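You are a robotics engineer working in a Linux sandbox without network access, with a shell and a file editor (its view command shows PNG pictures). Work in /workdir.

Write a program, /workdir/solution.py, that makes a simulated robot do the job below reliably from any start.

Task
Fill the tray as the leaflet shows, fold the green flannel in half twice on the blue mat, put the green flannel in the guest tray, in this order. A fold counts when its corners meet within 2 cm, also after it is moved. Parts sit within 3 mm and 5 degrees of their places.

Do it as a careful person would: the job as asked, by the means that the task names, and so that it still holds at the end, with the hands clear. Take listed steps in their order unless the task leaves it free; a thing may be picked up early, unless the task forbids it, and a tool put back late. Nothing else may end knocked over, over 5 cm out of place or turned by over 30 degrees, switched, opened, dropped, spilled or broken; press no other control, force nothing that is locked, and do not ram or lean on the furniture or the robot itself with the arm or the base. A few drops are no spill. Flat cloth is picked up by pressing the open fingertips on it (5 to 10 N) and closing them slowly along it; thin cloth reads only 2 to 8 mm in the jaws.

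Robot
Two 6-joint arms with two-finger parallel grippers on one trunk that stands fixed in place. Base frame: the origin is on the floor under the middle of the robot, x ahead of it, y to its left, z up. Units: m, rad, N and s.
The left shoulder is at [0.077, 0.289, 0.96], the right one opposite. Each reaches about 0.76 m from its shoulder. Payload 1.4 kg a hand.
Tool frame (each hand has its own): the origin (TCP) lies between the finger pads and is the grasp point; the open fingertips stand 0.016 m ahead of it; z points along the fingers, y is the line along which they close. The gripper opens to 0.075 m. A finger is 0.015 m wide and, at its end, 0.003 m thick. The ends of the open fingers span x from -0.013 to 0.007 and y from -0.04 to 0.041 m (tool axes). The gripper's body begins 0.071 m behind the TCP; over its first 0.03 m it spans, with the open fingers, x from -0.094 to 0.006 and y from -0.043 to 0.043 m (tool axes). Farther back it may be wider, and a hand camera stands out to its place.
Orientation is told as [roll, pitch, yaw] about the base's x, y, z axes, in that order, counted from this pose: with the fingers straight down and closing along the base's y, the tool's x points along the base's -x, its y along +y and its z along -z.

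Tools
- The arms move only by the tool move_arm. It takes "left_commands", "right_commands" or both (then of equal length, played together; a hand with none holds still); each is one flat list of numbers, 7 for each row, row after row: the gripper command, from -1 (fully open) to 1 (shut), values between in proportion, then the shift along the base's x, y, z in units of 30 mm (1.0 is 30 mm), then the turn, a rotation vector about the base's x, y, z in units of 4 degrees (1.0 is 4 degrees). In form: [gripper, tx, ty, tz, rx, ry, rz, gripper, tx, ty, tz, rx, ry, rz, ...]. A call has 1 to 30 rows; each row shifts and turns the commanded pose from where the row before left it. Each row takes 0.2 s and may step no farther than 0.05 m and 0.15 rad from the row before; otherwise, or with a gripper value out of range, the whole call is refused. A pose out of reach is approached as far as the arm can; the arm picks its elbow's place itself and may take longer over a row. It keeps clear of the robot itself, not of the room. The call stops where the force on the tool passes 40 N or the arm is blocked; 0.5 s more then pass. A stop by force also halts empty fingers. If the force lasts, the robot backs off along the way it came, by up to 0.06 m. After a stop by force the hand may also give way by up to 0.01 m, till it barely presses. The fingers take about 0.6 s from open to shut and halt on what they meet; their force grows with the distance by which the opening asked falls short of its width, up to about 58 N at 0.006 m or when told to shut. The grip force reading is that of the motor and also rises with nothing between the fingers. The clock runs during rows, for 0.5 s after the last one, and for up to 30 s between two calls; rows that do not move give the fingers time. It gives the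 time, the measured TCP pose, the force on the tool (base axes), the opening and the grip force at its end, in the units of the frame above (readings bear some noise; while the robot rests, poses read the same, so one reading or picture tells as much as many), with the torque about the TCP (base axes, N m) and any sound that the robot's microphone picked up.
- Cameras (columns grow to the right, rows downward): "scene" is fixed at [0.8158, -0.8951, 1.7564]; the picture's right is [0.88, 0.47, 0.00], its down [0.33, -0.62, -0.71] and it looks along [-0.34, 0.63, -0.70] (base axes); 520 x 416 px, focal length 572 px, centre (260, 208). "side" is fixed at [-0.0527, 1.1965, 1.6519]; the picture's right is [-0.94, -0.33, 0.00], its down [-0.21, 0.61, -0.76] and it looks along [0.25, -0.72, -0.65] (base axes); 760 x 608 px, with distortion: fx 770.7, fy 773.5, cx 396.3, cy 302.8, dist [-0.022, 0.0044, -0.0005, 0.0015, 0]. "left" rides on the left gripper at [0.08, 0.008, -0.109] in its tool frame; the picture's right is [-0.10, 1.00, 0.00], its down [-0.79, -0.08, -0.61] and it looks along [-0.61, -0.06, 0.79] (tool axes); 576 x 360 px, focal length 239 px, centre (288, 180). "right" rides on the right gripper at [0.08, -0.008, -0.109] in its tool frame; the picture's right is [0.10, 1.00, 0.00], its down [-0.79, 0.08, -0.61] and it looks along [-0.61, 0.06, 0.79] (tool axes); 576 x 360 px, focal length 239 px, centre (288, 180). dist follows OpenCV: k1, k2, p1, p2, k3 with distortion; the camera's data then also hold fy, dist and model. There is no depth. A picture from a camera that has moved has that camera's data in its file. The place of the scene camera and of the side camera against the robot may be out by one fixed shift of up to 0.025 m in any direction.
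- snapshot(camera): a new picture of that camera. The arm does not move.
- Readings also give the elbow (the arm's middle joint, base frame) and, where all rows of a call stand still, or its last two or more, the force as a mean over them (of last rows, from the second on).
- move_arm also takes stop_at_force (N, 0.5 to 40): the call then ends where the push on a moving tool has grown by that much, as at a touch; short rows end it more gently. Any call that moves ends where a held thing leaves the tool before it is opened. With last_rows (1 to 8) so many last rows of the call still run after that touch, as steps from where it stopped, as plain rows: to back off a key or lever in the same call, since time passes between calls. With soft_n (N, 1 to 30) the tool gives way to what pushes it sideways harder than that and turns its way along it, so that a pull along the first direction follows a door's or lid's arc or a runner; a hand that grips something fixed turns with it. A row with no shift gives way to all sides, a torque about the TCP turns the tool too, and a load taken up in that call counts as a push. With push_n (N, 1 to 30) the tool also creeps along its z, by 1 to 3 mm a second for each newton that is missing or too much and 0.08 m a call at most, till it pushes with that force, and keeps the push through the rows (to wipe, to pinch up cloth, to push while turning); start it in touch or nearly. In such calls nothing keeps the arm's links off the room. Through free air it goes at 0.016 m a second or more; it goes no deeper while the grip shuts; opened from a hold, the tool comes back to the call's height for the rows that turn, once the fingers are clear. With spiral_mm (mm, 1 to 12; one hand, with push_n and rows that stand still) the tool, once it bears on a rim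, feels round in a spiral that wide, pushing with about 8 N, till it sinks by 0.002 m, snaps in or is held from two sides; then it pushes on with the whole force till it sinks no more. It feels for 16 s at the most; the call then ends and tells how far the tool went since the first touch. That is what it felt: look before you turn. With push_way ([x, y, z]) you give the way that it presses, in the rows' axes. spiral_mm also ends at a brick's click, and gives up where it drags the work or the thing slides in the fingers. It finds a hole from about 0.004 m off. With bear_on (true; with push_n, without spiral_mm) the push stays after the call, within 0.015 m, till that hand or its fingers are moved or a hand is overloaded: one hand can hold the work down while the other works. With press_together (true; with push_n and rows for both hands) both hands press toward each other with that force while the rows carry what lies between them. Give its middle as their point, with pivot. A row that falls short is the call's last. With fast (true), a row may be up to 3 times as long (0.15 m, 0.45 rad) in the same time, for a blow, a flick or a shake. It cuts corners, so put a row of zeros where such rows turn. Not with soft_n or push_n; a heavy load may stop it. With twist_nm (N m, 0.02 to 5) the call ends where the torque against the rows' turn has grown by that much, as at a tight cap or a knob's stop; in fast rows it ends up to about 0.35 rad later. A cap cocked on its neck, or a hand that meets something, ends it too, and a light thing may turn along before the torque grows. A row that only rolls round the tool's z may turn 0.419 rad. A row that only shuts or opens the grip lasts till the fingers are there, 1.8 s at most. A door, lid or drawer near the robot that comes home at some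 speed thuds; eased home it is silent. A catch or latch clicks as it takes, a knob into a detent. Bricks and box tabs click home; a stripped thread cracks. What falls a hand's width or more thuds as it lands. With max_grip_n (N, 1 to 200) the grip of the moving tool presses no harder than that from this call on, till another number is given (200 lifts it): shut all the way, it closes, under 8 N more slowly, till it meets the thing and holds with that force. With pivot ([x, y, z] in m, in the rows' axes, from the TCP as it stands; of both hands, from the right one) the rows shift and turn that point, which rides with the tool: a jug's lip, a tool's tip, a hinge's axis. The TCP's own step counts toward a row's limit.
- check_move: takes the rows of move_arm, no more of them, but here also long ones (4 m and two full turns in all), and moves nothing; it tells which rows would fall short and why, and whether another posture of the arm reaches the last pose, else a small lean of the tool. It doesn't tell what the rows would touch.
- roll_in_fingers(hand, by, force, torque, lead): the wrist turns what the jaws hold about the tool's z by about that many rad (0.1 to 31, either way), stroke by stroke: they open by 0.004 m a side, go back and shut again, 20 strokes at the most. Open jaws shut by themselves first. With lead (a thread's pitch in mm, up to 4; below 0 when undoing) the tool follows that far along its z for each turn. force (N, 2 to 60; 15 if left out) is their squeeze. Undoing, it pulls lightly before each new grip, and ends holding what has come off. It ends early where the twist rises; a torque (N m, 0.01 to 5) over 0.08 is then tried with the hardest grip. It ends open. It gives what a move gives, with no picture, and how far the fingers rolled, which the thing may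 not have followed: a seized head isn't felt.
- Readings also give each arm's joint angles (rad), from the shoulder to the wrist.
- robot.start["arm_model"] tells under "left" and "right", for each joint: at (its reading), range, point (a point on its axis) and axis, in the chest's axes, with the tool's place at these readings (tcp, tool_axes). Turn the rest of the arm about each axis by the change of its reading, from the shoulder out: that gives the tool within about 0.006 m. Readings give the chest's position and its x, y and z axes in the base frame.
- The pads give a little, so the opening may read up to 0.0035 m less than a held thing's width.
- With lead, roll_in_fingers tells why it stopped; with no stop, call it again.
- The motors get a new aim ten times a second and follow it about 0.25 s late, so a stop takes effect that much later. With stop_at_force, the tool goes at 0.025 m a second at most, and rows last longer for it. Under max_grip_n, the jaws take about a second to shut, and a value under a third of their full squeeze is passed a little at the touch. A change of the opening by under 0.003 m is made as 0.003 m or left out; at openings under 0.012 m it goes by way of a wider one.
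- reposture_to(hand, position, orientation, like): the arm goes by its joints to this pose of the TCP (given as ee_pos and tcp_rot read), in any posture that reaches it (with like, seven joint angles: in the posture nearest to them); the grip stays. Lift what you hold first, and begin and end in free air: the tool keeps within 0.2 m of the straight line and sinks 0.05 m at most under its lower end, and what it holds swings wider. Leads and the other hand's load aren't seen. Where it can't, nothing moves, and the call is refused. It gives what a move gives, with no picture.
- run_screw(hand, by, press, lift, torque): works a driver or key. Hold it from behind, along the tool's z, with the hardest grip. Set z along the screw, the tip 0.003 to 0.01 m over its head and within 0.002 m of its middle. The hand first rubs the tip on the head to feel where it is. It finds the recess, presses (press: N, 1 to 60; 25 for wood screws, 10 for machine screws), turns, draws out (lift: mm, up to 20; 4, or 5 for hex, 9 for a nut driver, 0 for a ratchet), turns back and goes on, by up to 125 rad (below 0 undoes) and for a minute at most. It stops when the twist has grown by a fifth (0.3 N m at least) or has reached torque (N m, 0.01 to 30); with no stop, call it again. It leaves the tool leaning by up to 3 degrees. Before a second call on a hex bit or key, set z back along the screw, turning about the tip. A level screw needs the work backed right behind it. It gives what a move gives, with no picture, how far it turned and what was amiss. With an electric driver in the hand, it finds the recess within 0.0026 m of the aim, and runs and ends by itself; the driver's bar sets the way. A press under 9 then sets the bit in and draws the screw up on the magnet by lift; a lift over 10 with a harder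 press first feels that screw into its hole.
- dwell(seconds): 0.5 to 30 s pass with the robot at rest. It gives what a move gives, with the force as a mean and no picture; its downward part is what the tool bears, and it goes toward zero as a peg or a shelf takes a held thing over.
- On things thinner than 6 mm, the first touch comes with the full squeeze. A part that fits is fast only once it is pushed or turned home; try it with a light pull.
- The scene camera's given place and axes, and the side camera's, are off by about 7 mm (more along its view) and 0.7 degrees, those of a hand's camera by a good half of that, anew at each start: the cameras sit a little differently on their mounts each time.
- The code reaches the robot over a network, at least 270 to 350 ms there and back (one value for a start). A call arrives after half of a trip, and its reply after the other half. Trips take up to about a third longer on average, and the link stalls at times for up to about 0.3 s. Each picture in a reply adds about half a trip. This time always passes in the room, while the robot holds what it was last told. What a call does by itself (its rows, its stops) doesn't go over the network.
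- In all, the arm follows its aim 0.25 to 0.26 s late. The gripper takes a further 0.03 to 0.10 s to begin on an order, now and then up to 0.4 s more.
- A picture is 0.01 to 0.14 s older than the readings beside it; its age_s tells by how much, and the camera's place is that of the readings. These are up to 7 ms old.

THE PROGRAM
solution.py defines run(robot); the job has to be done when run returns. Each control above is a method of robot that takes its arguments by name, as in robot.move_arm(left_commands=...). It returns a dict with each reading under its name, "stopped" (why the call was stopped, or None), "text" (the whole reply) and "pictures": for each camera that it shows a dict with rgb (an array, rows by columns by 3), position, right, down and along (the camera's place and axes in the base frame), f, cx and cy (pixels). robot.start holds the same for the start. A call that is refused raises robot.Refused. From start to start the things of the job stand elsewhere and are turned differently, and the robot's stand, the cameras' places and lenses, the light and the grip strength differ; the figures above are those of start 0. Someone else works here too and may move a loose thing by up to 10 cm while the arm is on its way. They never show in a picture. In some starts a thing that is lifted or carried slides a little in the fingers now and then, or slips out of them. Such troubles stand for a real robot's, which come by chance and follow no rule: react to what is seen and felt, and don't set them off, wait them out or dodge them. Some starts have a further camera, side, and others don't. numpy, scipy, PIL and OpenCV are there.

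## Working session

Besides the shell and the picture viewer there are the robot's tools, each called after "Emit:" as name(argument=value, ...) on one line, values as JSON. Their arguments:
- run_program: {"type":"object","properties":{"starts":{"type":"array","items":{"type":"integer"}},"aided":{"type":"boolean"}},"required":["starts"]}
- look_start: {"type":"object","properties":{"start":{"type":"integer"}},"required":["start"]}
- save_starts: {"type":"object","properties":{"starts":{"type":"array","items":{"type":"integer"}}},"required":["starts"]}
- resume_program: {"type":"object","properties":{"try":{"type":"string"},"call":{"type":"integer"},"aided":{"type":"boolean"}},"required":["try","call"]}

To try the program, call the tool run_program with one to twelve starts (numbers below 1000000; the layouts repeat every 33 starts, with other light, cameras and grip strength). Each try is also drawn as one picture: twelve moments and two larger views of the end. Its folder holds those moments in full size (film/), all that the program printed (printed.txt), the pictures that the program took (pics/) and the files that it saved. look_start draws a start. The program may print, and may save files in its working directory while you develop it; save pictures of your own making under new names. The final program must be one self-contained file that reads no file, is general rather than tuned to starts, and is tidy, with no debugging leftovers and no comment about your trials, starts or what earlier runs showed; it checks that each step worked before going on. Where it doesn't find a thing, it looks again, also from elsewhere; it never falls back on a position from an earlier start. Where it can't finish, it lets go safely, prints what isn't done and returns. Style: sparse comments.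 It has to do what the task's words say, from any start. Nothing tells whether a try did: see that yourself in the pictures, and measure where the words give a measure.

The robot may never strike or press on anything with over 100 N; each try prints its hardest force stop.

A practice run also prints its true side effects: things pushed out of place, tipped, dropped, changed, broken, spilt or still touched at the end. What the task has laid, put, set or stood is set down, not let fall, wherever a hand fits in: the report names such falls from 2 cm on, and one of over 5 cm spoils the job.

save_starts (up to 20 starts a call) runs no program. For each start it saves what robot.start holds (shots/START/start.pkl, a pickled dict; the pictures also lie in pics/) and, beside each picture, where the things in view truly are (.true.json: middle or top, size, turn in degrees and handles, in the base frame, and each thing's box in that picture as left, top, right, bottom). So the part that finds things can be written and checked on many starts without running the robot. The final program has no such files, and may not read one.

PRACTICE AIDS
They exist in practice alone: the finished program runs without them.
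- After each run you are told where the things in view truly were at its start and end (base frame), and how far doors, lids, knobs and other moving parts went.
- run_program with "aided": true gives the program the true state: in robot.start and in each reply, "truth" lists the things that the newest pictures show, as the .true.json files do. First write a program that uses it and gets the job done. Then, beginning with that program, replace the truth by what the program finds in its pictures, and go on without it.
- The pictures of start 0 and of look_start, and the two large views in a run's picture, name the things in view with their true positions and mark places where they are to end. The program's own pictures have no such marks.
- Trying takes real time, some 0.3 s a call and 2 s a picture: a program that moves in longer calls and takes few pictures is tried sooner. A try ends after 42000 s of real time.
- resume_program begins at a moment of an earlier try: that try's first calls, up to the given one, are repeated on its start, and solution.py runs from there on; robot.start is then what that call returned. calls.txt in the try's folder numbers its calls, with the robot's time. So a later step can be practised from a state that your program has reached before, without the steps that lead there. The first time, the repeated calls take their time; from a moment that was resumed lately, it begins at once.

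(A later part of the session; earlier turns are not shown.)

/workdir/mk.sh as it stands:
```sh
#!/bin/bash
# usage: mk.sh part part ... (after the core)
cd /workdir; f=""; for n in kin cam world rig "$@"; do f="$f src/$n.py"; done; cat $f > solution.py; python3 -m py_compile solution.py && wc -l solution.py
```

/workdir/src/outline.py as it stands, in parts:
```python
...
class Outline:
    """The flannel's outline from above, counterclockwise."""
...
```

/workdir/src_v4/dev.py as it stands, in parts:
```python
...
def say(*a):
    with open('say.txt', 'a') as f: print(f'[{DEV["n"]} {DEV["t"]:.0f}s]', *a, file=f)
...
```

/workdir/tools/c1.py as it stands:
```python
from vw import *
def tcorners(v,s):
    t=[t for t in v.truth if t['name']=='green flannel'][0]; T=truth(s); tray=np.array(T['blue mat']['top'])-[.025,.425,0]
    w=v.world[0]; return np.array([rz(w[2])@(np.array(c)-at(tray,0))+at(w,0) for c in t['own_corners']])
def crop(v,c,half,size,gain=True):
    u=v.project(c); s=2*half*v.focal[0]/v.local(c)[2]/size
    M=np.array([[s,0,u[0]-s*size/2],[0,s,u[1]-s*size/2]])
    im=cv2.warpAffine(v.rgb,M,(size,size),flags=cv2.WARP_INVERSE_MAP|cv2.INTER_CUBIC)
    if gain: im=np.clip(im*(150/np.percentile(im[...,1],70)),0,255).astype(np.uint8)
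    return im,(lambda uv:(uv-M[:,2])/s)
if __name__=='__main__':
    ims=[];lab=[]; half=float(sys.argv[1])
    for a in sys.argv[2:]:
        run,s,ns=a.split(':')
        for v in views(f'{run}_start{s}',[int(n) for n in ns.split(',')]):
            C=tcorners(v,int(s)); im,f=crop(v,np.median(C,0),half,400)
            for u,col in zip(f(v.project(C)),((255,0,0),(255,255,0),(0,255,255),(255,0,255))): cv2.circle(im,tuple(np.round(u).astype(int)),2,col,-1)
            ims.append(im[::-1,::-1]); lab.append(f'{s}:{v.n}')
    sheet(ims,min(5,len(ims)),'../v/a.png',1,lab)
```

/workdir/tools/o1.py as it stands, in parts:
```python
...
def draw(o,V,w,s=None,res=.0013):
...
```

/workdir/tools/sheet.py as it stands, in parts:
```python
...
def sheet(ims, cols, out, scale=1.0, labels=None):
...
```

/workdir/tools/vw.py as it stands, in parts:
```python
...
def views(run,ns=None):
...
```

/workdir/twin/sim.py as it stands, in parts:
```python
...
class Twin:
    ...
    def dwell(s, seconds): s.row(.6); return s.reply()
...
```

```bash
cd /workdir && cp solution.py /tmp/lab_solution.py && cat > solution.py <<'E'
import time
def run(robot):
    t = time.time()
    for _ in range(40):
        robot.dwell(seconds=0.5)
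    print('real', round(t) % 10000, round(time.time()) % 10000)
E
```

```text
(no output)
```

Emit:
run_program(starts=[0], aided=true)

```text
start 0: the program ran to its end; ended at 52 s after 40 calls; force stops 0; side effects: none; picture: runs/043_start0/film.png
truly, at the start (base frame, m): green mini bottle middle [0.665, -0.061, 0.781], turned 22.0 degrees; orange mini bottle middle [0.614, -0.189, 0.781], turned -105.0 degrees; pink mini bottle middle [0.569, -0.277, 0.781], turned 121.0 degrees; mini toothpaste middle [0.668, -0.148, 0.782], turned 118.0 degrees; teal dish middle [0.326, -0.172, 0.749], turned -90.0 degrees; lilac soap middle [0.413, -0.186, 0.751], turned -32.0 degrees; china pot middle [0.439, -0.294, 0.762], turned -32.0 degrees; red votive candle middle [0.5, -0.188, 0.754], turned 49.0 degrees; bamboo lid middle [0.354, -0.287, 0.753], turned 105.0 degrees; green flannel middle [0.51, 0.286, 0.764], its own corners [[0.596, 0.283, 0.748], [0.507, 0.253, 0.743], [0.554, 0.227, 0.76], [0.446, 0.427, 0.744]], 22% lying open; blue mat top [0.48, 0.425, 0.74], turned 90.0 degrees; guest tray top [0.398, 0.0, 0.748], turned -90.0 degrees; guest tray middle [0.455, 0.0, 0.754], turned -90.0 degrees
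truly, at the end (base frame, m): green mini bottle middle [0.665, -0.061, 0.781], turned 22.0 degrees; orange mini bottle middle [0.614, -0.189, 0.781], turned -105.0 degrees; pink mini bottle middle [0.569, -0.277, 0.781], turned 121.0 degrees; mini toothpaste middle [0.668, -0.148, 0.782], turned 118.0 degrees; teal dish middle [0.326, -0.172, 0.749], turned -90.0 degrees; lilac soap middle [0.413, -0.186, 0.751], turned -32.0 degrees; china pot middle [0.439, -0.294, 0.762], turned -32.0 degrees; red votive candle middle [0.5, -0.188, 0.754], turned 49.0 degrees; bamboo lid middle [0.354, -0.287, 0.753], turned 105.0 degrees; green flannel middle [0.51, 0.286, 0.764], its own corners [[0.596, 0.283, 0.748], [0.507, 0.253, 0.743], [0.554, 0.227, 0.76], [0.446, 0.427, 0.744]], 22% lying open; blue mat top [0.48, 0.425, 0.74], turned 90.0 degrees; guest tray top [0.398, 0.0, 0.748], turned -90.0 degrees; guest tray middle [0.455, 0.0, 0.754], turned -90.0 degrees
real 5785 5812
```

Emit:
run_program(starts=[1], aided=true)

```text
start 1: the program ran to its end; ended at 51 s after 40 calls; force stops 0; side effects: none; picture: runs/044_start1/film.png
truly, at the start (base frame, m): green mini bottle middle [0.536, -0.273, 0.781], turned -89.0 degrees; orange mini bottle middle [0.63, -0.428, 0.781], turned -82.0 degrees; pink mini bottle middle [0.675, -0.314, 0.781], turned 114.0 degrees; mini toothpaste middle [0.674, -0.256, 0.782], turned -103.0 degrees; teal dish middle [0.369, -0.289, 0.749], turned 71.0 degrees; lilac soap middle [0.467, -0.291, 0.751], turned -112.0 degrees; china pot middle [0.523, -0.386, 0.762], turned 83.0 degrees; red votive candle middle [0.706, -0.375, 0.754], turned -124.0 degrees; bamboo lid middle [0.424, -0.379,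 0.753], turned 77.0 degrees; green flannel middle [0.526, 0.249, 0.764], its own corners [[0.609, 0.267, 0.748], [0.528, 0.223, 0.743], [0.589, 0.216, 0.75], [0.437, 0.372, 0.743]], 21% lying open; blue mat top [0.53, 0.325, 0.74], turned 90.0 degrees; guest tray top [0.448, -0.1, 0.748], turned -90.0 degrees; guest tray middle [0.505, -0.1, 0.754], turned -90.0 degrees
truly, at the end (base frame, m): green mini bottle middle [0.536, -0.273, 0.781], turned -89.0 degrees; orange mini bottle middle [0.63, -0.428, 0.781], turned -82.0 degrees; pink mini bottle middle [0.675, -0.314, 0.781], turned 114.0 degrees; mini toothpaste middle [0.674, -0.256, 0.782], turned -103.0 degrees; teal dish middle [0.369, -0.289, 0.749], turned 71.0 degrees; lilac soap middle [0.467, -0.291, 0.751], turned -112.0 degrees; china pot middle [0.523, -0.386, 0.762], turned 83.0 degrees; red votive candle middle [0.706, -0.375, 0.754], turned -124.0 degrees; bamboo lid middle [0.424, -0.379, 0.753], turned 77.0 degrees; green flannel middle [0.526, 0.249, 0.764], its own corners [[0.609, 0.267, 0.748], [0.528, 0.223, 0.743], [0.589, 0.216, 0.75], [0.437, 0.372, 0.743]], 21% lying open; blue mat top [0.53, 0.325, 0.74], turned 90.0 degrees; guest tray top [0.448, -0.1, 0.748], turned -90.0 degrees; guest tray middle [0.505, -0.1, 0.754], turned -90.0 degrees
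real 5831 5858
```

```bash
cd /workdir && ./mk.sh setup parts plan outline cloth z0 z9 dev
```

```text
2391 solution.py
```

Emit:
run_program(starts=[0,2,5,6,8,9,10,11,15,20,27,31], aided=true)

```text
start 0: the program ran to its end; ended at 865 s after 351 calls; force stops 0; side effects: none; picture: runs/045_start0/film.png
truly, at the start (base frame, m): green mini bottle middle [0.665, -0.061, 0.781], turned 22.0 degrees; orange mini bottle middle [0.614, -0.189, 0.781], turned -105.0 degrees; pink mini bottle middle [0.569, -0.277, 0.781], turned 121.0 degrees; mini toothpaste middle [0.668, -0.148, 0.782], turned 118.0 degrees; teal dish middle [0.326, -0.172, 0.749], turned -90.0 degrees; lilac soap middle [0.413, -0.186, 0.751], turned -32.0 degrees; china pot middle [0.439, -0.294, 0.762], turned -32.0 degrees; red votive candle middle [0.5, -0.188, 0.754], turned 49.0 degrees; bamboo lid middle [0.354, -0.287, 0.753], turned 105.0 degrees; green flannel middle [0.51, 0.286, 0.764], its own corners [[0.596, 0.283, 0.748], [0.507, 0.253, 0.743], [0.554, 0.227, 0.76], [0.446, 0.427, 0.744]], 22% lying open; blue mat top [0.48, 0.425, 0.74], turned 90.0 degrees; guest tray top [0.398, 0.0, 0.748], turned -90.0 degrees; guest tray middle [0.455, 0.0, 0.754], turned -90.0 degrees
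truly, at the end (base frame, m): green mini bottle middle [0.665, -0.061, 0.781], turned 22.0 degrees; orange mini bottle middle [0.614, -0.189, 0.781], turned -105.0 degrees; pink mini bottle middle [0.569, -0.277, 0.781], turned 121.0 degrees; mini toothpaste middle [0.668, -0.148, 0.782], turned 118.0 degrees; teal dish middle [0.326, -0.172, 0.749], turned -90.0 degrees; lilac soap middle [0.413, -0.186, 0.751], turned -32.0 degrees; china pot middle [0.439, -0.294, 0.762], turned -32.0 degrees; red votive candle middle [0.5, -0.188, 0.754], turned 49.0 degrees; bamboo lid middle [0.354, -0.287, 0.753], turned 105.0 degrees; green flannel middle [0.491, 0.352, 0.746], its own corners [[0.336, 0.242, 0.743], [0.411, 0.55, 0.743], [0.515, 0.452, 0.748], [0.499, 0.201, 0.743]], 68% lying open; blue mat top [0.48, 0.425, 0.74], turned 90.0 degrees; guest tray top [0.398, 0.0, 0.748], turned -90.0 degrees; folded pink t-shirt middle [0.446, 0.811, 0.79], turned -90.0 degrees; folded cream t-shirt middle [0.449, 0.804, 0.77], turned -89.0 degrees; folded blue t-shirt middle [0.453, 0.808, 0.75], turned -91.0 degrees

start 2: the program ran to its end; ended at 997 s after 393 calls; force stops 0; side effects: none; picture: runs/045_start2/film.png
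truly, at the start (base frame, m): green mini bottle middle [0.484, -0.312, 0.781], turned 25.0 degrees; orange mini bottle middle [0.557, -0.269, 0.781], turned 180.0 degrees; pink mini bottle middle [0.586, -0.36, 0.781], turned -149.0 degrees; mini toothpaste middle [0.378, -0.36, 0.782], turned -60.0 degrees; teal dish middle [0.289, -0.229, 0.749], turned -91.0 degrees; lilac soap middle [0.36, -0.208, 0.751], turned -96.0 degrees; china pot middle [0.312, -0.322, 0.762], turned 76.0 degrees; red votive candle middle [0.61, -0.131, 0.754], turned -76.0 degrees; bamboo lid middle [0.473, -0.238, 0.753], turned 68.0 degrees; green flannel middle [0.465, 0.23, 0.764], its own corners [[0.541, 0.268, 0.754], [0.481, 0.2, 0.744], [0.532, 0.205, 0.761], [0.343, 0.319, 0.743]], 23% lying open; blue mat top [0.43, 0.375, 0.74], turned 90.0 degrees; guest tray top [0.348, -0.05, 0.748], turned -90.0 degrees; guest tray middle [0.405, -0.05, 0.754], turned -90.0 degrees
truly, at the end (base frame, m): green mini bottle middle [0.484, -0.312, 0.781], turned 25.0 degrees; orange mini bottle middle [0.557, -0.269, 0.781], turned 180.0 degrees; pink mini bottle middle [0.586, -0.36, 0.781], turned -149.0 degrees; mini toothpaste middle [0.378, -0.36, 0.782], turned -60.0 degrees; teal dish middle [0.289, -0.229, 0.749], turned -91.0 degrees; lilac soap middle [0.36, -0.208, 0.751], turned -96.0 degrees; china pot middle [0.312, -0.322, 0.762], turned 76.0 degrees; red votive candle middle [0.61, -0.131, 0.754], turned -76.0 degrees; bamboo lid middle [0.473, -0.238, 0.753], turned 68.0 degrees; green flannel middle [0.495, 0.317, 0.756], its own corners [[0.557, 0.421, 0.764], [0.512, 0.496, 0.747], [0.412, 0.277, 0.743], [0.504, 0.156, 0.75]], 36% lying open; blue mat top [0.43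, 0.375, 0.74], turned 90.0 degrees; guest tray top [0.348, -0.05, 0.748], turned -90.0 degrees; folded pink t-shirt middle [0.396, 0.761, 0.79], turned -90.0 degrees; folded cream t-shirt middle [0.399, 0.754, 0.77], turned -89.0 degrees; folded blue t-shirt middle [0.403, 0.758, 0.75], turned -91.0 degrees

start 5: the program ran to its end; ended at 761 s after 299 calls; force stops 0; side effects: none; picture: runs/045_start5/film.png
truly, at the start (base frame, m): green mini bottle middle [0.535, -0.169, 0.781], turned -31.0 degrees; orange mini bottle middle [0.682, -0.115, 0.781], turned -180.0 degrees; pink mini bottle middle [0.537, -0.244, 0.781], turned 113.0 degrees; mini toothpaste middle [0.612, -0.108, 0.782], turned 159.0 degrees; teal dish middle [0.383, -0.125, 0.749], turned 84.0 degrees; lilac soap middle [0.465, -0.142, 0.751], turned -88.0 degrees; china pot middle [0.461, -0.227, 0.762], turned -163.0 degrees; red votive candle middle [0.656, -0.214, 0.754], turned -156.0 degrees; bamboo lid middle [0.348, -0.223, 0.753], turned 81.0 degrees; green flannel middle [0.527, 0.393, 0.766], its own corners [[0.6, 0.493, 0.743], [0.539, 0.367, 0.743], [0.591, 0.388, 0.763], [0.418, 0.483, 0.743]], 26% lying open; blue mat top [0.53, 0.475, 0.74], turned 90.0 degrees; guest tray top [0.448, 0.05, 0.748], turned -90.0 degrees; guest tray middle [0.505, 0.05, 0.754], turned -90.0 degrees
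truly, at the end (base frame, m): green mini bottle middle [0.535, -0.169, 0.781], turned -31.0 degrees; orange mini bottle middle [0.682, -0.115, 0.781], turned -180.0 degrees; pink mini bottle middle [0.537, -0.244, 0.781], turned 113.0 degrees; mini toothpaste middle [0.612, -0.108, 0.782], turned 159.0 degrees; teal dish middle [0.383, -0.125, 0.749], turned 84.0 degrees; lilac soap middle [0.465, -0.142, 0.751], turned -88.0 degrees; china pot middle [0.461, -0.227, 0.762], turned -163.0 degrees; red votive candle middle [0.656, -0.214, 0.754], turned -156.0 degrees; bamboo lid middle [0.348, -0.223, 0.753], turned 81.0 degrees; green flannel middle [0.52, 0.382, 0.749], its own corners [[0.471, 0.342, 0.743], [0.58, 0.585, 0.747], [0.499, 0.395, 0.743], [0.531, 0.278, 0.767]], 57% lying open; blue mat top [0.53, 0.475, 0.74], turned 90.0 degrees; guest tray top [0.448, 0.05, 0.748], turned -90.0 degrees; folded pink t-shirt middle [0.496, 0.861, 0.79], turned -90.0 degrees; folded cream t-shirt middle [0.499, 0.854, 0.77], turned -89.0 degrees

start 6: the program ran to its end; ended at 778 s after 305 calls; force stops 0; side effects: none; picture: runs/045_start6/film.png
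truly, at the start (base frame, m): green mini bottle middle [0.584, -0.289, 0.781], turned 81.0 degrees; orange mini bottle middle [0.463, -0.328, 0.781], turned -167.0 degrees; pink mini bottle middle [0.676, -0.307, 0.781], turned -47.0 degrees; mini toothpaste middle [0.614, -0.229, 0.782], turned 120.0 degrees; teal dish middle [0.321, -0.23, 0.749], turned -81.0 degrees; lilac soap middle [0.412, -0.238, 0.751], turned -70.0 degrees; china pot middle [0.397, -0.338, 0.762], turned 24.0 degrees; red votive candle middle [0.525, -0.236, 0.754], turned 26.0 degrees; bamboo lid middle [0.319, -0.365, 0.753], turned 104.0 degrees; green flannel middle [0.557, 0.279, 0.763], its own corners [[0.635, 0.363, 0.745], [0.57, 0.247, 0.744], [0.623, 0.244, 0.748], [0.446, 0.385, 0.743]], 24% lying open; blue mat top [0.48, 0.375, 0.74], turned 90.0 degrees; guest tray top [0.398, -0.05, 0.748], turned -90.0 degrees; guest tray middle [0.455, -0.05, 0.754], turned -90.0 degrees
truly, at the end (base frame, m): green mini bottle middle [0.584, -0.289, 0.781], turned 81.0 degrees; orange mini bottle middle [0.463, -0.328, 0.781], turned -167.0 degrees; pink mini bottle middle [0.676, -0.307, 0.781], turned -47.0 degrees; mini toothpaste middle [0.614, -0.229, 0.782], turned 120.0 degrees; teal dish middle [0.321, -0.23, 0.749], turned -81.0 degrees; lilac soap middle [0.412, -0.238, 0.751], turned -70.0 degrees; china pot middle [0.397, -0.338, 0.762], turned 24.0 degrees; red votive candle middle [0.525, -0.236, 0.754], turned 26.0 degrees; bamboo lid middle [0.319, -0.365, 0.753], turned 104.0 degrees; green flannel middle [0.501, 0.327, 0.755], its own corners [[0.427, 0.3, 0.743], [0.597, 0.147, 0.752], [0.433, 0.348, 0.743], [0.565, 0.437, 0.765]], 40% lying open; blue mat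 top [0.48, 0.375, 0.74], turned 90.0 degrees; guest tray top [0.398, -0.05, 0.748], turned -90.0 degrees; folded pink t-shirt middle [0.446, 0.761, 0.79], turned -90.0 degrees; folded cream t-shirt middle [0.449, 0.754, 0.77], turned -89.0 degrees; folded blue t-shirt middle [0.453, 0.758, 0.75], turned -91.0 degrees

start 8: the program ran to its end; ended at 987 s after 379 calls; force stops 0; side effects: none; picture: runs/045_start8/film.png
truly, at the start (base frame, m): green mini bottle middle [0.576, -0.099, 0.781], turned 129.0 degrees; orange mini bottle middle [0.567, -0.234, 0.781], turned 175.0 degrees; pink mini bottle middle [0.504, -0.212, 0.781], turned -125.0 degrees; mini toothpaste middle [0.449, -0.225, 0.782], turned 65.0 degrees; teal dish middle [0.34, -0.16, 0.749], turned -84.0 degrees; lilac soap middle [0.415, -0.109, 0.751], turned -78.0 degrees; china pot middle [0.495, -0.107, 0.762], turned 149.0 degrees; red votive candle middle [0.587, -0.168, 0.754], turned -28.0 degrees; bamboo lid middle [0.38, -0.256, 0.753], turned 78.0 degrees; green flannel middle [0.451, 0.326, 0.764], its own corners [[0.553, 0.374, 0.744], [0.45, 0.294, 0.743], [0.499, 0.268, 0.744], [0.374, 0.459, 0.743]], 24% lying open; blue mat top [0.48, 0.475, 0.74], turned 90.0 degrees; guest tray top [0.398, 0.05, 0.748], turned -90.0 degrees; guest tray middle [0.455, 0.05, 0.754], turned -90.0 degrees
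truly, at the end (base frame, m): green mini bottle middle [0.576, -0.099, 0.781], turned 129.0 degrees; orange mini bottle middle [0.567, -0.234, 0.781], turned 175.0 degrees; pink mini bottle middle [0.504, -0.212, 0.781], turned -125.0 degrees; mini toothpaste middle [0.449, -0.225, 0.782], turned 65.0 degrees; teal dish middle [0.34, -0.16, 0.749], turned -84.0 degrees; lilac soap middle [0.415, -0.109, 0.751], turned -78.0 degrees; china pot middle [0.495, -0.107, 0.762], turned 149.0 degrees; red votive candle middle [0.587, -0.168, 0.754], turned -28.0 degrees; bamboo lid middle [0.38, -0.256, 0.753], turned 78.0 degrees; green flannel middle [0.483, 0.378, 0.756], its own corners [[0.493, 0.466, 0.748], [0.556, 0.216, 0.762], [0.457, 0.397, 0.743], [0.522, 0.552, 0.764]], 30% lying open; blue mat top [0.48, 0.475, 0.74], turned 90.0 degrees; guest tray top [0.398, 0.05, 0.748], turned -90.0 degrees; folded pink t-shirt middle [0.446, 0.861, 0.79], turned -90.0 degrees; folded cream t-shirt middle [0.449, 0.854, 0.77], turned -89.0 degrees

start 9: the program ran to its end; ended at 995 s after 398 calls; force stops 0; side effects: none; picture: runs/045_start9/film.png
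truly, at the start (base frame, m): green mini bottle middle [0.587, -0.152, 0.781], turned 86.0 degrees; orange mini bottle middle [0.507, -0.269, 0.781], turned -39.0 degrees; pink mini bottle middle [0.686, -0.29, 0.781], turned 153.0 degrees; mini toothpaste middle [0.521, -0.18, 0.782], turned -87.0 degrees; teal dish middle [0.597, -0.236, 0.749], turned 178.0 degrees; lilac soap middle [0.39, -0.162, 0.751], turned -15.0 degrees; china pot middle [0.37, -0.289, 0.762], turned -177.0 degrees; red votive candle middle [0.446, -0.256, 0.754], turned 76.0 degrees; bamboo lid middle [0.301, -0.207, 0.753], turned -108.0 degrees; green flannel middle [0.425, 0.26, 0.763], its own corners [[0.536, 0.303, 0.745], [0.425, 0.225, 0.743], [0.467, 0.199, 0.762], [0.366, 0.398, 0.743]], 24% lying open; blue mat top [0.43, 0.425, 0.74], turned 90.0 degrees; guest tray top [0.348, 0.0, 0.748], turned -90.0 degrees; guest tray middle [0.405, 0.0, 0.754], turned -90.0 degrees
truly, at the end (base frame, m): green mini bottle middle [0.587, -0.152, 0.781], turned 86.0 degrees; orange mini bottle middle [0.507, -0.269, 0.781], turned -39.0 degrees; pink mini bottle middle [0.686, -0.29, 0.781], turned 153.0 degrees; mini toothpaste middle [0.521, -0.18, 0.782], turned -87.0 degrees; teal dish middle [0.597, -0.236, 0.749], turned 178.0 degrees; lilac soap middle [0.39, -0.162, 0.751], turned -15.0 degrees; china pot middle [0.37, -0.289, 0.762], turned -177.0 degrees; red votive candle middle [0.446, -0.256, 0.754], turned 76.0 degrees; bamboo lid middle [0.301, -0.207, 0.753], turned -108.0 degrees; green flannel middle [0.481, 0.366, 0.756], its own corners [[0.37, 0.293, 0.746], [0.489, 0.187, 0.746], [0.52, 0.448, 0.775], [0.51, 0.561, 0.743]], 40% lying open; blue mat top [0.43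, 0.425, 0.74], turned 90.0 degrees; guest tray top [0.348, 0.0, 0.748], turned -90.0 degrees; folded pink t-shirt middle [0.396, 0.811, 0.79], turned -90.0 degrees; folded cream t-shirt middle [0.399, 0.804, 0.77], turned -89.0 degrees; folded blue t-shirt middle [0.403, 0.808, 0.75], turned -91.0 degrees

start 10: the program ran to its end; ended at 1168 s after 428 calls; force stops 0; side effects: none; picture: runs/045_start10/film.png
truly, at the start (base frame, m): green mini bottle middle [0.602, -0.314, 0.781], turned -179.0 degrees; orange mini bottle middle [0.532, -0.281, 0.781], turned 100.0 degrees; pink mini bottle middle [0.293, -0.266, 0.781], turned -176.0 degrees; mini toothpaste middle [0.406, -0.165, 0.782], turned 78.0 degrees; teal dish middle [0.247, -0.172, 0.749], turned -66.0 degrees; lilac soap middle [0.341, -0.172, 0.751], turned -158.0 degrees; china pot middle [0.466, -0.261, 0.762], turned -29.0 degrees; red votive candle middle [0.522, -0.183, 0.754], turned 86.0 degrees; bamboo lid middle [0.228, -0.276, 0.753], turned -104.0 degrees; green flannel middle [0.469, 0.302, 0.764], its own corners [[0.552, 0.327, 0.744], [0.474, 0.277, 0.743], [0.534, 0.274, 0.76], [0.374, 0.419, 0.745]], 21% lying open; blue mat top [0.43, 0.425, 0.74], turned 90.0 degrees; guest tray top [0.348, 0.0, 0.748], turned -90.0 degrees; guest tray middle [0.405, 0.0, 0.754], turned -90.0 degrees
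truly, at the end (base frame, m): green mini bottle middle [0.602, -0.314, 0.781], turned -179.0 degrees; orange mini bottle middle [0.532, -0.281, 0.781], turned 100.0 degrees; pink mini bottle middle [0.293, -0.266, 0.781], turned -176.0 degrees; mini toothpaste middle [0.406, -0.165, 0.782], turned 78.0 degrees; teal dish middle [0.247, -0.172, 0.749], turned -66.0 degrees; lilac soap middle [0.341, -0.172, 0.751], turned -158.0 degrees; china pot middle [0.466, -0.261, 0.762], turned -29.0 degrees; red votive candle middle [0.522, -0.183, 0.754], turned 86.0 degrees; bamboo lid middle [0.228, -0.276, 0.753], turned -104.0 degrees; green flannel middle [0.437, 0.382, 0.747], its own corners [[0.333, 0.57, 0.743], [0.497, 0.485, 0.748], [0.497, 0.197, 0.745], [0.282, 0.259, 0.743]], 74% lying open; blue mat top [0.43, 0.425, 0.74], turned 90.0 degrees; guest tray top [0.348, 0.0, 0.748], turned -90.0 degrees; folded pink t-shirt middle [0.395, 0.811, 0.79], turned -90.0 degrees; folded cream t-shirt middle [0.399, 0.804, 0.77], turned -89.0 degrees; folded blue t-shirt middle [0.402, 0.808, 0.75], turned -91.0 degrees

start 11: the program ran to its end; ended at 852 s after 330 calls; force stops 0; side effects: none; picture: runs/045_start11/film.png
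truly, at the start (base frame, m): green mini bottle middle [0.42, -0.285, 0.781], turned 129.0 degrees; orange mini bottle middle [0.567, -0.222, 0.781], turned -17.0 degrees; pink mini bottle middle [0.47, -0.154, 0.781], turned -4.0 degrees; mini toothpaste middle [0.38, -0.102, 0.782], turned 74.0 degrees; teal dish middle [0.308, -0.155, 0.749], turned 106.0 degrees; lilac soap middle [0.532, -0.117, 0.751], turned 91.0 degrees; china pot middle [0.349, -0.264, 0.762], turned -33.0 degrees; red votive candle middle [0.391, -0.173, 0.754], turned -133.0 degrees; bamboo lid middle [0.22, -0.177, 0.753], turned 40.0 degrees; green flannel middle [0.429, 0.385, 0.767], its own corners [[0.505, 0.47, 0.767], [0.441, 0.364, 0.743], [0.496, 0.391, 0.758], [0.328, 0.479, 0.743]], 22% lying open; blue mat top [0.38, 0.475, 0.74], turned 90.0 degrees; guest tray top [0.298, 0.05, 0.748], turned -90.0 degrees; guest tray middle [0.355, 0.05, 0.754], turned -90.0 degrees
truly, at the end (base frame, m): green mini bottle middle [0.42, -0.285, 0.781], turned 129.0 degrees; orange mini bottle middle [0.567, -0.222, 0.781], turned -17.0 degrees; pink mini bottle middle [0.47, -0.154, 0.781], turned -4.0 degrees; mini toothpaste middle [0.38, -0.102, 0.782], turned 74.0 degrees; teal dish middle [0.308, -0.155, 0.749], turned 106.0 degrees; lilac soap middle [0.532, -0.117, 0.751], turned 91.0 degrees; china pot middle [0.349, -0.264, 0.762], turned -33.0 degrees; red votive candle middle [0.391, -0.173, 0.754], turned -133.0 degrees; bamboo lid middle [0.22, -0.177, 0.753], turned 40.0 degrees; green flannel middle [0.452, 0.433, 0.754], its own corners [[0.473, 0.523, 0.748], [0.363, 0.617, 0.743], [0.463, 0.382, 0.743], [0.409, 0.26, 0.756]], 45% lying open; blue mat top [0.38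, 0.475, 0.74], turned 90.0 degrees; guest tray top [0.298, 0.054, 0.748], turned -90.0 degrees; folded pink t-shirt middle [0.346, 0.861, 0.79], turned -90.0 degrees; folded cream t-shirt middle [0.349, 0.854, 0.77], turned -89.0 degrees; folded blue t-shirt middle [0.353, 0.858, 0.75], turned -91.0 degrees

start 15: the program ran to its end; ended at 867 s after 328 calls; force stops 0; side effects: none; picture: runs/045_start15/film.png
truly, at the start (base frame, m): green mini bottle middle [0.448, -0.092, 0.781], turned -130.0 degrees; orange mini bottle middle [0.381, -0.175, 0.781], turned -68.0 degrees; pink mini bottle middle [0.194, -0.051, 0.781], turned -68.0 degrees; mini toothpaste middle [0.523, -0.159, 0.782], turned -101.0 degrees; teal dish middle [0.32, -0.084, 0.749], turned 1.0 degrees; lilac soap middle [0.201, -0.198, 0.751], turned -156.0 degrees; china pot middle [0.305, -0.204, 0.762], turned 17.0 degrees; red votive candle middle [0.515, -0.053, 0.754], turned -26.0 degrees; bamboo lid middle [0.22, -0.13, 0.753], turned 7.0 degrees; green flannel middle [0.456, 0.425, 0.765], its own corners [[0.562, 0.461, 0.744], [0.457, 0.39, 0.744], [0.496, 0.349, 0.746], [0.377, 0.564, 0.745]], 24% lying open; blue mat top [0.38, 0.525, 0.74], turned 90.0 degrees; guest tray top [0.298, 0.1, 0.748], turned -90.0 degrees; guest tray middle [0.355, 0.1, 0.754], turned -90.0 degrees
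truly, at the end (base frame, m): green mini bottle middle [0.448, -0.092, 0.781], turned -130.0 degrees; orange mini bottle middle [0.381, -0.175, 0.781], turned -68.0 degrees; pink mini bottle middle [0.194, -0.051, 0.781], turned -68.0 degrees; mini toothpaste middle [0.523, -0.159, 0.782], turned -101.0 degrees; teal dish middle [0.32, -0.084, 0.749], turned 1.0 degrees; lilac soap middle [0.201, -0.198, 0.751], turned -156.0 degrees; china pot middle [0.305, -0.204, 0.762], turned 17.0 degrees; red votive candle middle [0.515, -0.053, 0.754], turned -26.0 degrees; bamboo lid middle [0.22, -0.13, 0.753], turned 7.0 degrees; green flannel middle [0.448, 0.427, 0.749], its own corners [[0.49, 0.561, 0.756], [0.403, 0.277, 0.751], [0.354, 0.278, 0.744], [0.339, 0.589, 0.753]], 57% lying open; blue mat top [0.38, 0.525, 0.74], turned 90.0 degrees; guest tray top [0.298, 0.1, 0.748], turned -90.0 degrees; folded pink t-shirt middle [0.345, 0.911, 0.79], turned -90.0 degrees; folded cream t-shirt middle [0.349, 0.904, 0.77], turned -89.0 degrees; folded blue t-shirt middle [0.352, 0.908, 0.75], turned -91.0 degrees

start 20: the program ran to its end; ended at 759 s after 308 calls; force stops 0; side effects: none; picture: runs/045_start20/film.png
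truly, at the start (base frame, m): green mini bottle middle [0.546, -0.232, 0.781], turned -146.0 degrees; orange mini bottle middle [0.448, -0.105, 0.781], turned 1.0 degrees; pink mini bottle middle [0.56, -0.054, 0.781], turned -34.0 degrees; mini toothpaste middle [0.45, -0.179, 0.782], turned 18.0 degrees; teal dish middle [0.219, -0.168, 0.749], turned -12.0 degrees; lilac soap middle [0.314, -0.117, 0.751], turned 69.0 degrees; china pot middle [0.316, -0.225, 0.762], turned -85.0 degrees; red votive candle middle [0.419, -0.247, 0.754], turned -17.0 degrees; bamboo lid middle [0.229, -0.279, 0.753], turned 143.0 degrees; green flannel middle [0.345, 0.362, 0.763], its own corners [[0.454, 0.399, 0.745], [0.342, 0.327, 0.743], [0.39, 0.302, 0.749], [0.285, 0.502, 0.743]], 24% lying open; blue mat top [0.38, 0.475, 0.74], turned 90.0 degrees; guest tray top [0.298, 0.05, 0.748], turned -90.0 degrees; guest tray middle [0.355, 0.05, 0.754], turned -90.0 degrees
truly, at the end (base frame, m): green mini bottle middle [0.546, -0.232, 0.781], turned -146.0 degrees; orange mini bottle middle [0.448, -0.105, 0.781], turned 1.0 degrees; pink mini bottle middle [0.56, -0.054, 0.781], turned -34.0 degrees; mini toothpaste middle [0.45, -0.179, 0.782], turned 18.0 degrees; teal dish middle [0.219, -0.168, 0.749], turned -12.0 degrees; lilac soap middle [0.314, -0.117, 0.751], turned 69.0 degrees; china pot middle [0.316, -0.225, 0.762], turned -85.0 degrees; red votive candle middle [0.419, -0.247, 0.754], turned -17.0 degrees; bamboo lid middle [0.229, -0.279, 0.753], turned 143.0 degrees; green flannel middle [0.3, 0.052, 0.76], its own corners [[0.24, 0.126, 0.774], [0.228, 0.134, 0.765], [0.234, 0.135, 0.757], [0.233, 0.134, 0.751]], 26% lying open; blue mat top [0.38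, 0.475, 0.74], turned 90.0 degrees; guest tray top [0.298, 0.05, 0.748], turned -90.0 degrees; guest tray middle [0.355, 0.05, 0.754], turned -90.0 degrees

start 27: the program ran to its end; ended at 997 s after 362 calls; force stops 0; side effects: none; picture: runs/045_start27/film.png
truly, at the start (base frame, m): green mini bottle middle [0.369, -0.141, 0.781], turned -86.0 degrees; orange mini bottle middle [0.456, -0.22, 0.781], turned -81.0 degrees; pink mini bottle middle [0.615, -0.047, 0.781], turned -59.0 degrees; mini toothpaste middle [0.502, -0.093, 0.782], turned 25.0 degrees; teal dish middle [0.268, -0.084, 0.749], turned -86.0 degrees; lilac soap middle [0.364, -0.084, 0.751], turned 11.0 degrees; china pot middle [0.363, -0.213, 0.762], turned -14.0 degrees; red votive candle middle [0.519, -0.161, 0.754], turned 90.0 degrees; bamboo lid middle [0.247, -0.189, 0.753], turned 98.0 degrees; green flannel middle [0.411, 0.392, 0.765], its own corners [[0.489, 0.431, 0.749], [0.426, 0.362, 0.744], [0.474, 0.364, 0.762], [0.29, 0.483, 0.744]], 22% lying open; blue mat top [0.43, 0.525, 0.74], turned 90.0 degrees; guest tray top [0.348, 0.1, 0.748], turned -90.0 degrees; guest tray middle [0.405, 0.1, 0.754], turned -90.0 degrees
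truly, at the end (base frame, m): green mini bottle middle [0.369, -0.141, 0.781], turned -86.0 degrees; orange mini bottle middle [0.456, -0.22, 0.781], turned -81.0 degrees; pink mini bottle middle [0.615, -0.047, 0.781], turned -59.0 degrees; mini toothpaste middle [0.502, -0.093, 0.782], turned 25.0 degrees; teal dish middle [0.268, -0.084, 0.749], turned -86.0 degrees; lilac soap middle [0.364, -0.084, 0.751], turned 11.0 degrees; china pot middle [0.363, -0.213, 0.762], turned -14.0 degrees; red votive candle middle [0.519, -0.161, 0.754], turned 90.0 degrees; bamboo lid middle [0.247, -0.189, 0.753], turned 98.0 degrees; green flannel middle [0.458, 0.441, 0.749], its own corners [[0.448, 0.257, 0.743], [0.503, 0.548, 0.747], [0.338, 0.615, 0.743], [0.357, 0.298, 0.747]], 63% lying open; blue mat top [0.43, 0.525, 0.74], turned 90.0 degrees; guest tray top [0.348, 0.1, 0.748], turned -90.0 degrees; folded pink t-shirt middle [0.396, 0.911, 0.79], turned -90.0 degrees; folded cream t-shirt middle [0.399, 0.904, 0.77], turned -89.0 degrees; folded blue t-shirt middle [0.403, 0.908, 0.75], turned -91.0 degrees

start 31: the program ran to its end; ended at 1051 s after 409 calls; force stops 0; side effects: none; picture: runs/045_start31/film.png
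truly, at the start (base frame, m): green mini bottle middle [0.588, -0.173, 0.781], turned -10.0 degrees; orange mini bottle middle [0.545, -0.077, 0.781], turned 97.0 degrees; pink mini bottle middle [0.664, -0.101, 0.781], turned 84.0 degrees; mini toothpaste middle [0.676, 0.07, 0.782], turned 18.0 degrees; teal dish middle [0.339, -0.072, 0.749], turned -15.0 degrees; lilac soap middle [0.489, -0.175, 0.751], turned 145.0 degrees; china pot middle [0.479, -0.091, 0.762], turned -15.0 degrees; red votive candle middle [0.599, -0.119, 0.754], turned -83.0 degrees; bamboo lid middle [0.319, -0.154, 0.753], turned -102.0 degrees; green flannel middle [0.427, 0.426, 0.763], its own corners [[0.511, 0.504, 0.744], [0.443, 0.394, 0.743], [0.493, 0.394, 0.751], [0.313, 0.527, 0.743]], 24% lying open; blue mat top [0.48, 0.525, 0.74], turned 90.0 degrees; guest tray top [0.398, 0.1, 0.748], turned -90.0 degrees; guest tray middle [0.455, 0.1, 0.754], turned -90.0 degrees
truly, at the end (base frame, m): green mini bottle middle [0.588, -0.173, 0.781], turned -10.0 degrees; orange mini bottle middle [0.545, -0.077, 0.781], turned 97.0 degrees; pink mini bottle middle [0.664, -0.101, 0.781], turned 84.0 degrees; mini toothpaste middle [0.676, 0.07, 0.782], turned 18.0 degrees; teal dish middle [0.339, -0.072, 0.749], turned -15.0 degrees; lilac soap middle [0.489, -0.175, 0.751], turned 145.0 degrees; china pot middle [0.479, -0.091, 0.762], turned -15.0 degrees; red votive candle middle [0.599, -0.119, 0.754], turned -83.0 degrees; bamboo lid middle [0.319, -0.154, 0.753], turned -102.0 degrees; green flannel middle [0.447, 0.43, 0.75], its own corners [[0.473, 0.496, 0.743], [0.547, 0.242, 0.745], [0.295, 0.402, 0.743], [0.504, 0.632, 0.754]], 51% lying open; blue mat top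 [0.48, 0.525, 0.74], turned 90.0 degrees; guest tray top [0.398, 0.1, 0.748], turned -90.0 degrees; folded pink t-shirt middle [0.445, 0.911, 0.79], turned -90.0 degrees; folded cream t-shirt middle [0.449, 0.904, 0.77], turned -89.0 degrees; folded blue t-shirt middle [0.452, 0.908, 0.75], turned -91.0 degrees
```

```bash
cd /workdir && cd tools && python3 seq.py 045 | sed 's/s278 //g' | cut -c1-700; cd ..; grep "F1 T-B\|F2 T,\|BAY T" runs/045_start*/say.txt | sed 's/runs.045_start//; s/.say.txt//; s/quad.*))//' | cut -c1-150
```

```text
start0 S34 p7.5 k365 R6.3 -41 p3.7 -52 p3.5 -42 p4.0 -39 p4.7 -23 S146 p1.5 k375 R5.3 -57 p5.5 -70 p6.5 -43 p3.7 -53 p4.0 -33 S258 p3.7 k322 p8.0 k290 p5.0 k286 p8.3 k306 R6.3 -41 p4.0 +64
start10 S34 p6.8 k356 R5.9 -44 p4.1 -39 p6.4 -29 p3.2 -25 S128 p2.9 k409 k404 R6.5 -50 p3.5 -56 p8.0 -44 p5.6 -41 p5.5 -21 S245 p7.6 k365 R5.0 -36 !flannel_lies_out_of_reach S285 p2.7 k349 R7.7 p9.5 k272 p7.4 k286 p10.9 t9.8 k236 p6.2 k298 R6.0 -47 p4.1 -36 p3.9 +73
start11 S34 p6.7 k357 R5.4 -45 p3.5 -58 p3.8 -46 p3.8 -41 p7.0 -30 S149 p8.3 k343 R6.1 -45 S189 p2.6 k354 R7.4 p7.4 k261 p4.5 k334 R3.8 -45 p4.8 -45 p4.2 -47 p4.5 -47 p6.1 -45
start15 S34 p2.7 k383 R3.4 -46 p4.4 -67 p7.8 -40 p2.7 -60 p4.8 -35 S146 t7.5 k261 p4.8 k295 p4.1 k406 k404 R4.4 -34 p3.7 -27 S235 p2.7 k356 R8.5 p8.2 k230 p4.1 k373 R3.7 -51 p4.8 +66
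start2 S34 p6.8 k360 R4.0 -44 p5.3 -55 p7.7 -38 p4.0 -35 p6.5 -38 S146 p2.5 k418 R5.9 -51 p4.0 -75 p6.5 -42 p5.6 -55 p8.1 -35 S258 p2.5 k413 k397 R7.4 p8.1 k358 R6.5 -44 p3.7 -60 p4.0 -42 p5.3 -31 p6.8 -31
start20 S34 p6.7 k368 k370 R4.5 -43 p6.2 -42 p6.2 -46 p4.5 -25 p5.3 -25 S151 p3.1 k411 R6.2 -50 p6.2 -49 p3.6 +77 S224* F1 F2 BAY
start27 S34 p6.5 k376 R5.0 -48 p4.0 +75 S86* !lower_half_does_not_lie s280 S129* !lower_half_does_not_lie s280 S171* F1 F2 BAY S261 t11.9 k150 p14.0 t7.6 k140 p8.3 k274 p5.0 k361 R3.6 -57 p4.0 +62
start31 S34 p6.8 k339 k345 k352 R6.1 -41 p6.1 -42 p6.5 -40 p6.5 -32 p5.4 -26 S162 p6.5 k361 R5.1 -36 p4.8 -48 p3.4 -30 p6.8 -32 p4.1 -29 S276 p5.1 k375 R7.5 p8.2 k330 k343 R4.4 -47 p5.8 -76 p5.8 -55 p4.4 -76 p5.8 -47
start5 S34 p7.0 k351 R5.0 -41 p7.6 -49 p5.7 -34 p4.2 -34 p4.0 -33 S146 p4.3 k382 R6.1 -53 p6.1 -57 p6.7 -33 p4.0 -43 p3.7 -32 S258 p4.2 k399 k409 R5.3 -49
start6 S34 p7.3 k372 R7.0 -55 p5.5 -64 p6.9 -36 p5.6 -47 p3.8 -36 S146 p5.5 k389 R7.0 -53 p5.1 -59 p6.9 -37 p6.0 -45 p3.8 -33 S258 p6.8 k322 p7.0 k340 R6.2 -35
start8 S34 p4.0 k374 k380 k379 R4.5 -51 p4.1 -53 p6.7 -33 p4.0 -40 p5.0 -33 S159 p3.4 k399 R3.8 -39 p4.9 -33 p6.8 +63 S229* !lower_half_does_not_lie s274 S271 p4.1 k364 R3.8 -39 p4.1 -55 p4.0 -33 p7.6 -36 p4.1 -24
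start9 S34 p7.3 k362 R6.5 -35 p4.5 -56 p5.5 -36 p5.3 -32 p7.5 -29 S146 p6.3 k376 R6.0 -32 p4.5 -43 p6.3 -50 p4.7 -35 S243 p6.3 k360 R4.7 -42 S283 p2.5 k376 k387 R7.0 -51 p2.7 -63 p6.5 -38 p4.0 -47 p3.7 -38
20:[258 633s] F1 T-B (-1,1,12) T'-B' (-1,-12,6) B moved ((-3,-4),(-3,-1)) 
20:[276 680s] F2 T,B',T' ((-3,1),(0,11),(-2,-2)) z(3,9,31,18) max 13 
20:[302 745s] BAY T,B',T' ((1,1),(7,-8),(-5,0)) z(11,17,34,25) max 14  d3 45
27:[201 532s] F1 T-B (20,3,3) T'-B' (2,-4,6) B moved ((1,-3),(1,-0)) 
27:[219 578s] F2 T,B',T' ((21,4),(2,9),(3,-8)) z(4,9,33,25) max 22 
27:[245 648s] BAY T,B',T' ((9,23),(-2,-9),(-17,-1)) z(11,11,40,29) max 35  d3 45
```

```bash
cd /workdir; for s in 0 2 5 6 9 11 15 31 8 10; do grep "trailed\|stretched" runs/045_start$s/say.txt | sed -n 3,4p | sed "s/^/$s /" | cut -c1-220; done; cd tools; cat > o2.py <<'E'
from o1 import *
import re
def survey_views(run,s,n):
    V=[v for v in views(f'{run}_start{s}',range(n-5,n+1)) if v.camera=='left']
    return V[-3:]
if __name__=='__main__':
    run,tag,idx=sys.argv[1:4]; ims=[];lab=[]
    for s in sys.argv[4].split(','):
        ns=[int(m.group(1)) for l in open(f'/workdir/runs/{run}_start{s}/say.txt') for m in [re.match(r'\[(\d+) \d+s\] '+tag,l)] if m]
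        for k in idx.split(','):
            if int(k)>=len(ns): continue
            n=ns[int(k)]; V=survey_views(run,s,n); w=types.SimpleNamespace(tray=V[-1].world[0],mat=V[-1].world[1]); o=Outline(w,V)
            ims.append(draw(o,V,w,int(s),.0016)); lab.append(f'{s}:{n}')
    sheet(ims,min(5,len(ims)),'../v/a.png',1,lab)
E
python3 o2.py 045 trailed 1 0,2,5,6,9,11,15,31,8,10
```

```text
0 [71 161s] stretched 278 278 | T ((306,467,331),(301,239,346),(271,233,100),(288,519,79)) open 0.15 | l 0 (-3,-10,2) w3.7 | r 1 (-10,-5,7) w6.3
0 [81 179s] trailed False 524 | T ((525,462,21),(507,230,127),(395,210,4),(395,526,3)) open 0.54 | r 1 (-9,-6,7) w6.3
2 [71 158s] stretched 278 278 | T ((269,433,327),(269,203,347),(304,176,73),(285,488,60)) open 0.14 | l 0 (-2,-6,-2) w5.3 | r 1 (-9,9,15) w4.0
2 [81 176s] trailed False 550 | T ((460,409,8),(470,200,133),(375,161,3),(319,472,9)) open 0.52 | r 1 (-8,12,14) w3.7
5 [71 170s] stretched 278 278 | T ((341,239,106),(329,214,309),(334,515,328),(314,549,111)) open 0.14 | l 2 (1,9,-1) w7.3 | r 1 (-7,-30,-20) w4.5
5 [81 193s] trailed False 495 | T ((428,231,4),(526,211,102),(579,480,8),(442,546,3)) open 0.51 | r 1 (-7,-36,-16) w4.5
6 [71 173s] stretched 278 278 | T ((304,440,328),(304,197,332),(270,171,85),(260,464,60)) open 0.15 | l 0 (-1,-6,-1) w5.5 | r 1 (-6,8,2) w7.0
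6 [81 191s] trailed False 648 | T ((504,437,8),(512,195,121),(380,150,3),(339,464,13)) open 0.63 | r 1 (-2,7,2) w6.8
9 [71 163s] stretched 278 278 | T ((271,453,331),(269,254,332),(346,303,72),(229,536,71)) open 0.11 | l 0 (-3,-18,3) w4.5 | r 1 (-3,3,-7) w6.3
9 [81 180s] trailed False 569 | T ((439,455,10),(482,235,118),(394,306,3),(333,538,4)) open 0.53 | r 1 (0,4,-7) w6.0
11 [72 175s] stretched 278 278 | T ((258,215,120),(286,261,318),(267,539,328),(273,518,53)) open 0.1 | l 2 (-3,-1,2) w3.5 | r 1 (9,-17,-19) w5.1
11 [82 198s] trailed False 588 | T ((396,213,5),(491,261,103),(510,528,10),(314,514,3)) open 0.53 | r 1 (11,-19,-15) w5.1
15 [71 153s] stretched 278 278 | T ((262,300,51),(271,287,320),(277,509,329),(314,560,43)) open 0.11 | l 2 (4,-38,3) w4.4 | r 1 (-4,-13,-7) w3.4
15 [81 171s] trailed False 677 | T ((306,289,9),(475,284,113),(544,452,3),(348,576,3)) open 0.59 | r 1 (-2,-14,-5) w3.4
31 [87 217s] stretched 278 278 | T ((280,527,329),(263,322,332),(253,318,129),(330,565,70)) open 0.15 | l 0 (1,-11,-1) w6.1 | r 1 (-6,12,-10) w5.8
31 [97 235s] trailed False 422 | T ((496,494,10),(473,294,103),(408,254,12),(412,558,3)) open 0.42 | r 1 (-6,-0,-19) w5.4
8 [82 210s] stretched 278 278 | T ((270,496,329),(271,252,346),(260,233,75),(250,532,69)) open 0.12 | l 0 (-3,-1,1) w4.0 | r 1 (-8,5,16) w4.3
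8 [92 227s] trailed False 537 | T ((485,479,11),(469,249,122),(350,213,8),(346,529,9)) open 0.6 | r 1 (-10,9,14) w4.3
10 [71 169s] stretched 278 278 | T ((275,465,326),(258,267,324),(278,390,132),(313,468,47)) open 0.14 | l 0 (-0,-9,-3) w4.0 | r 1 (-14,21,-13) w5.8
10 [81 187s] trailed False 390 | T ((506,441,9),(469,240,95),(439,393,3),(309,451,4)) open 0.39 | r 1 (-12,11,-25) w5.8
```

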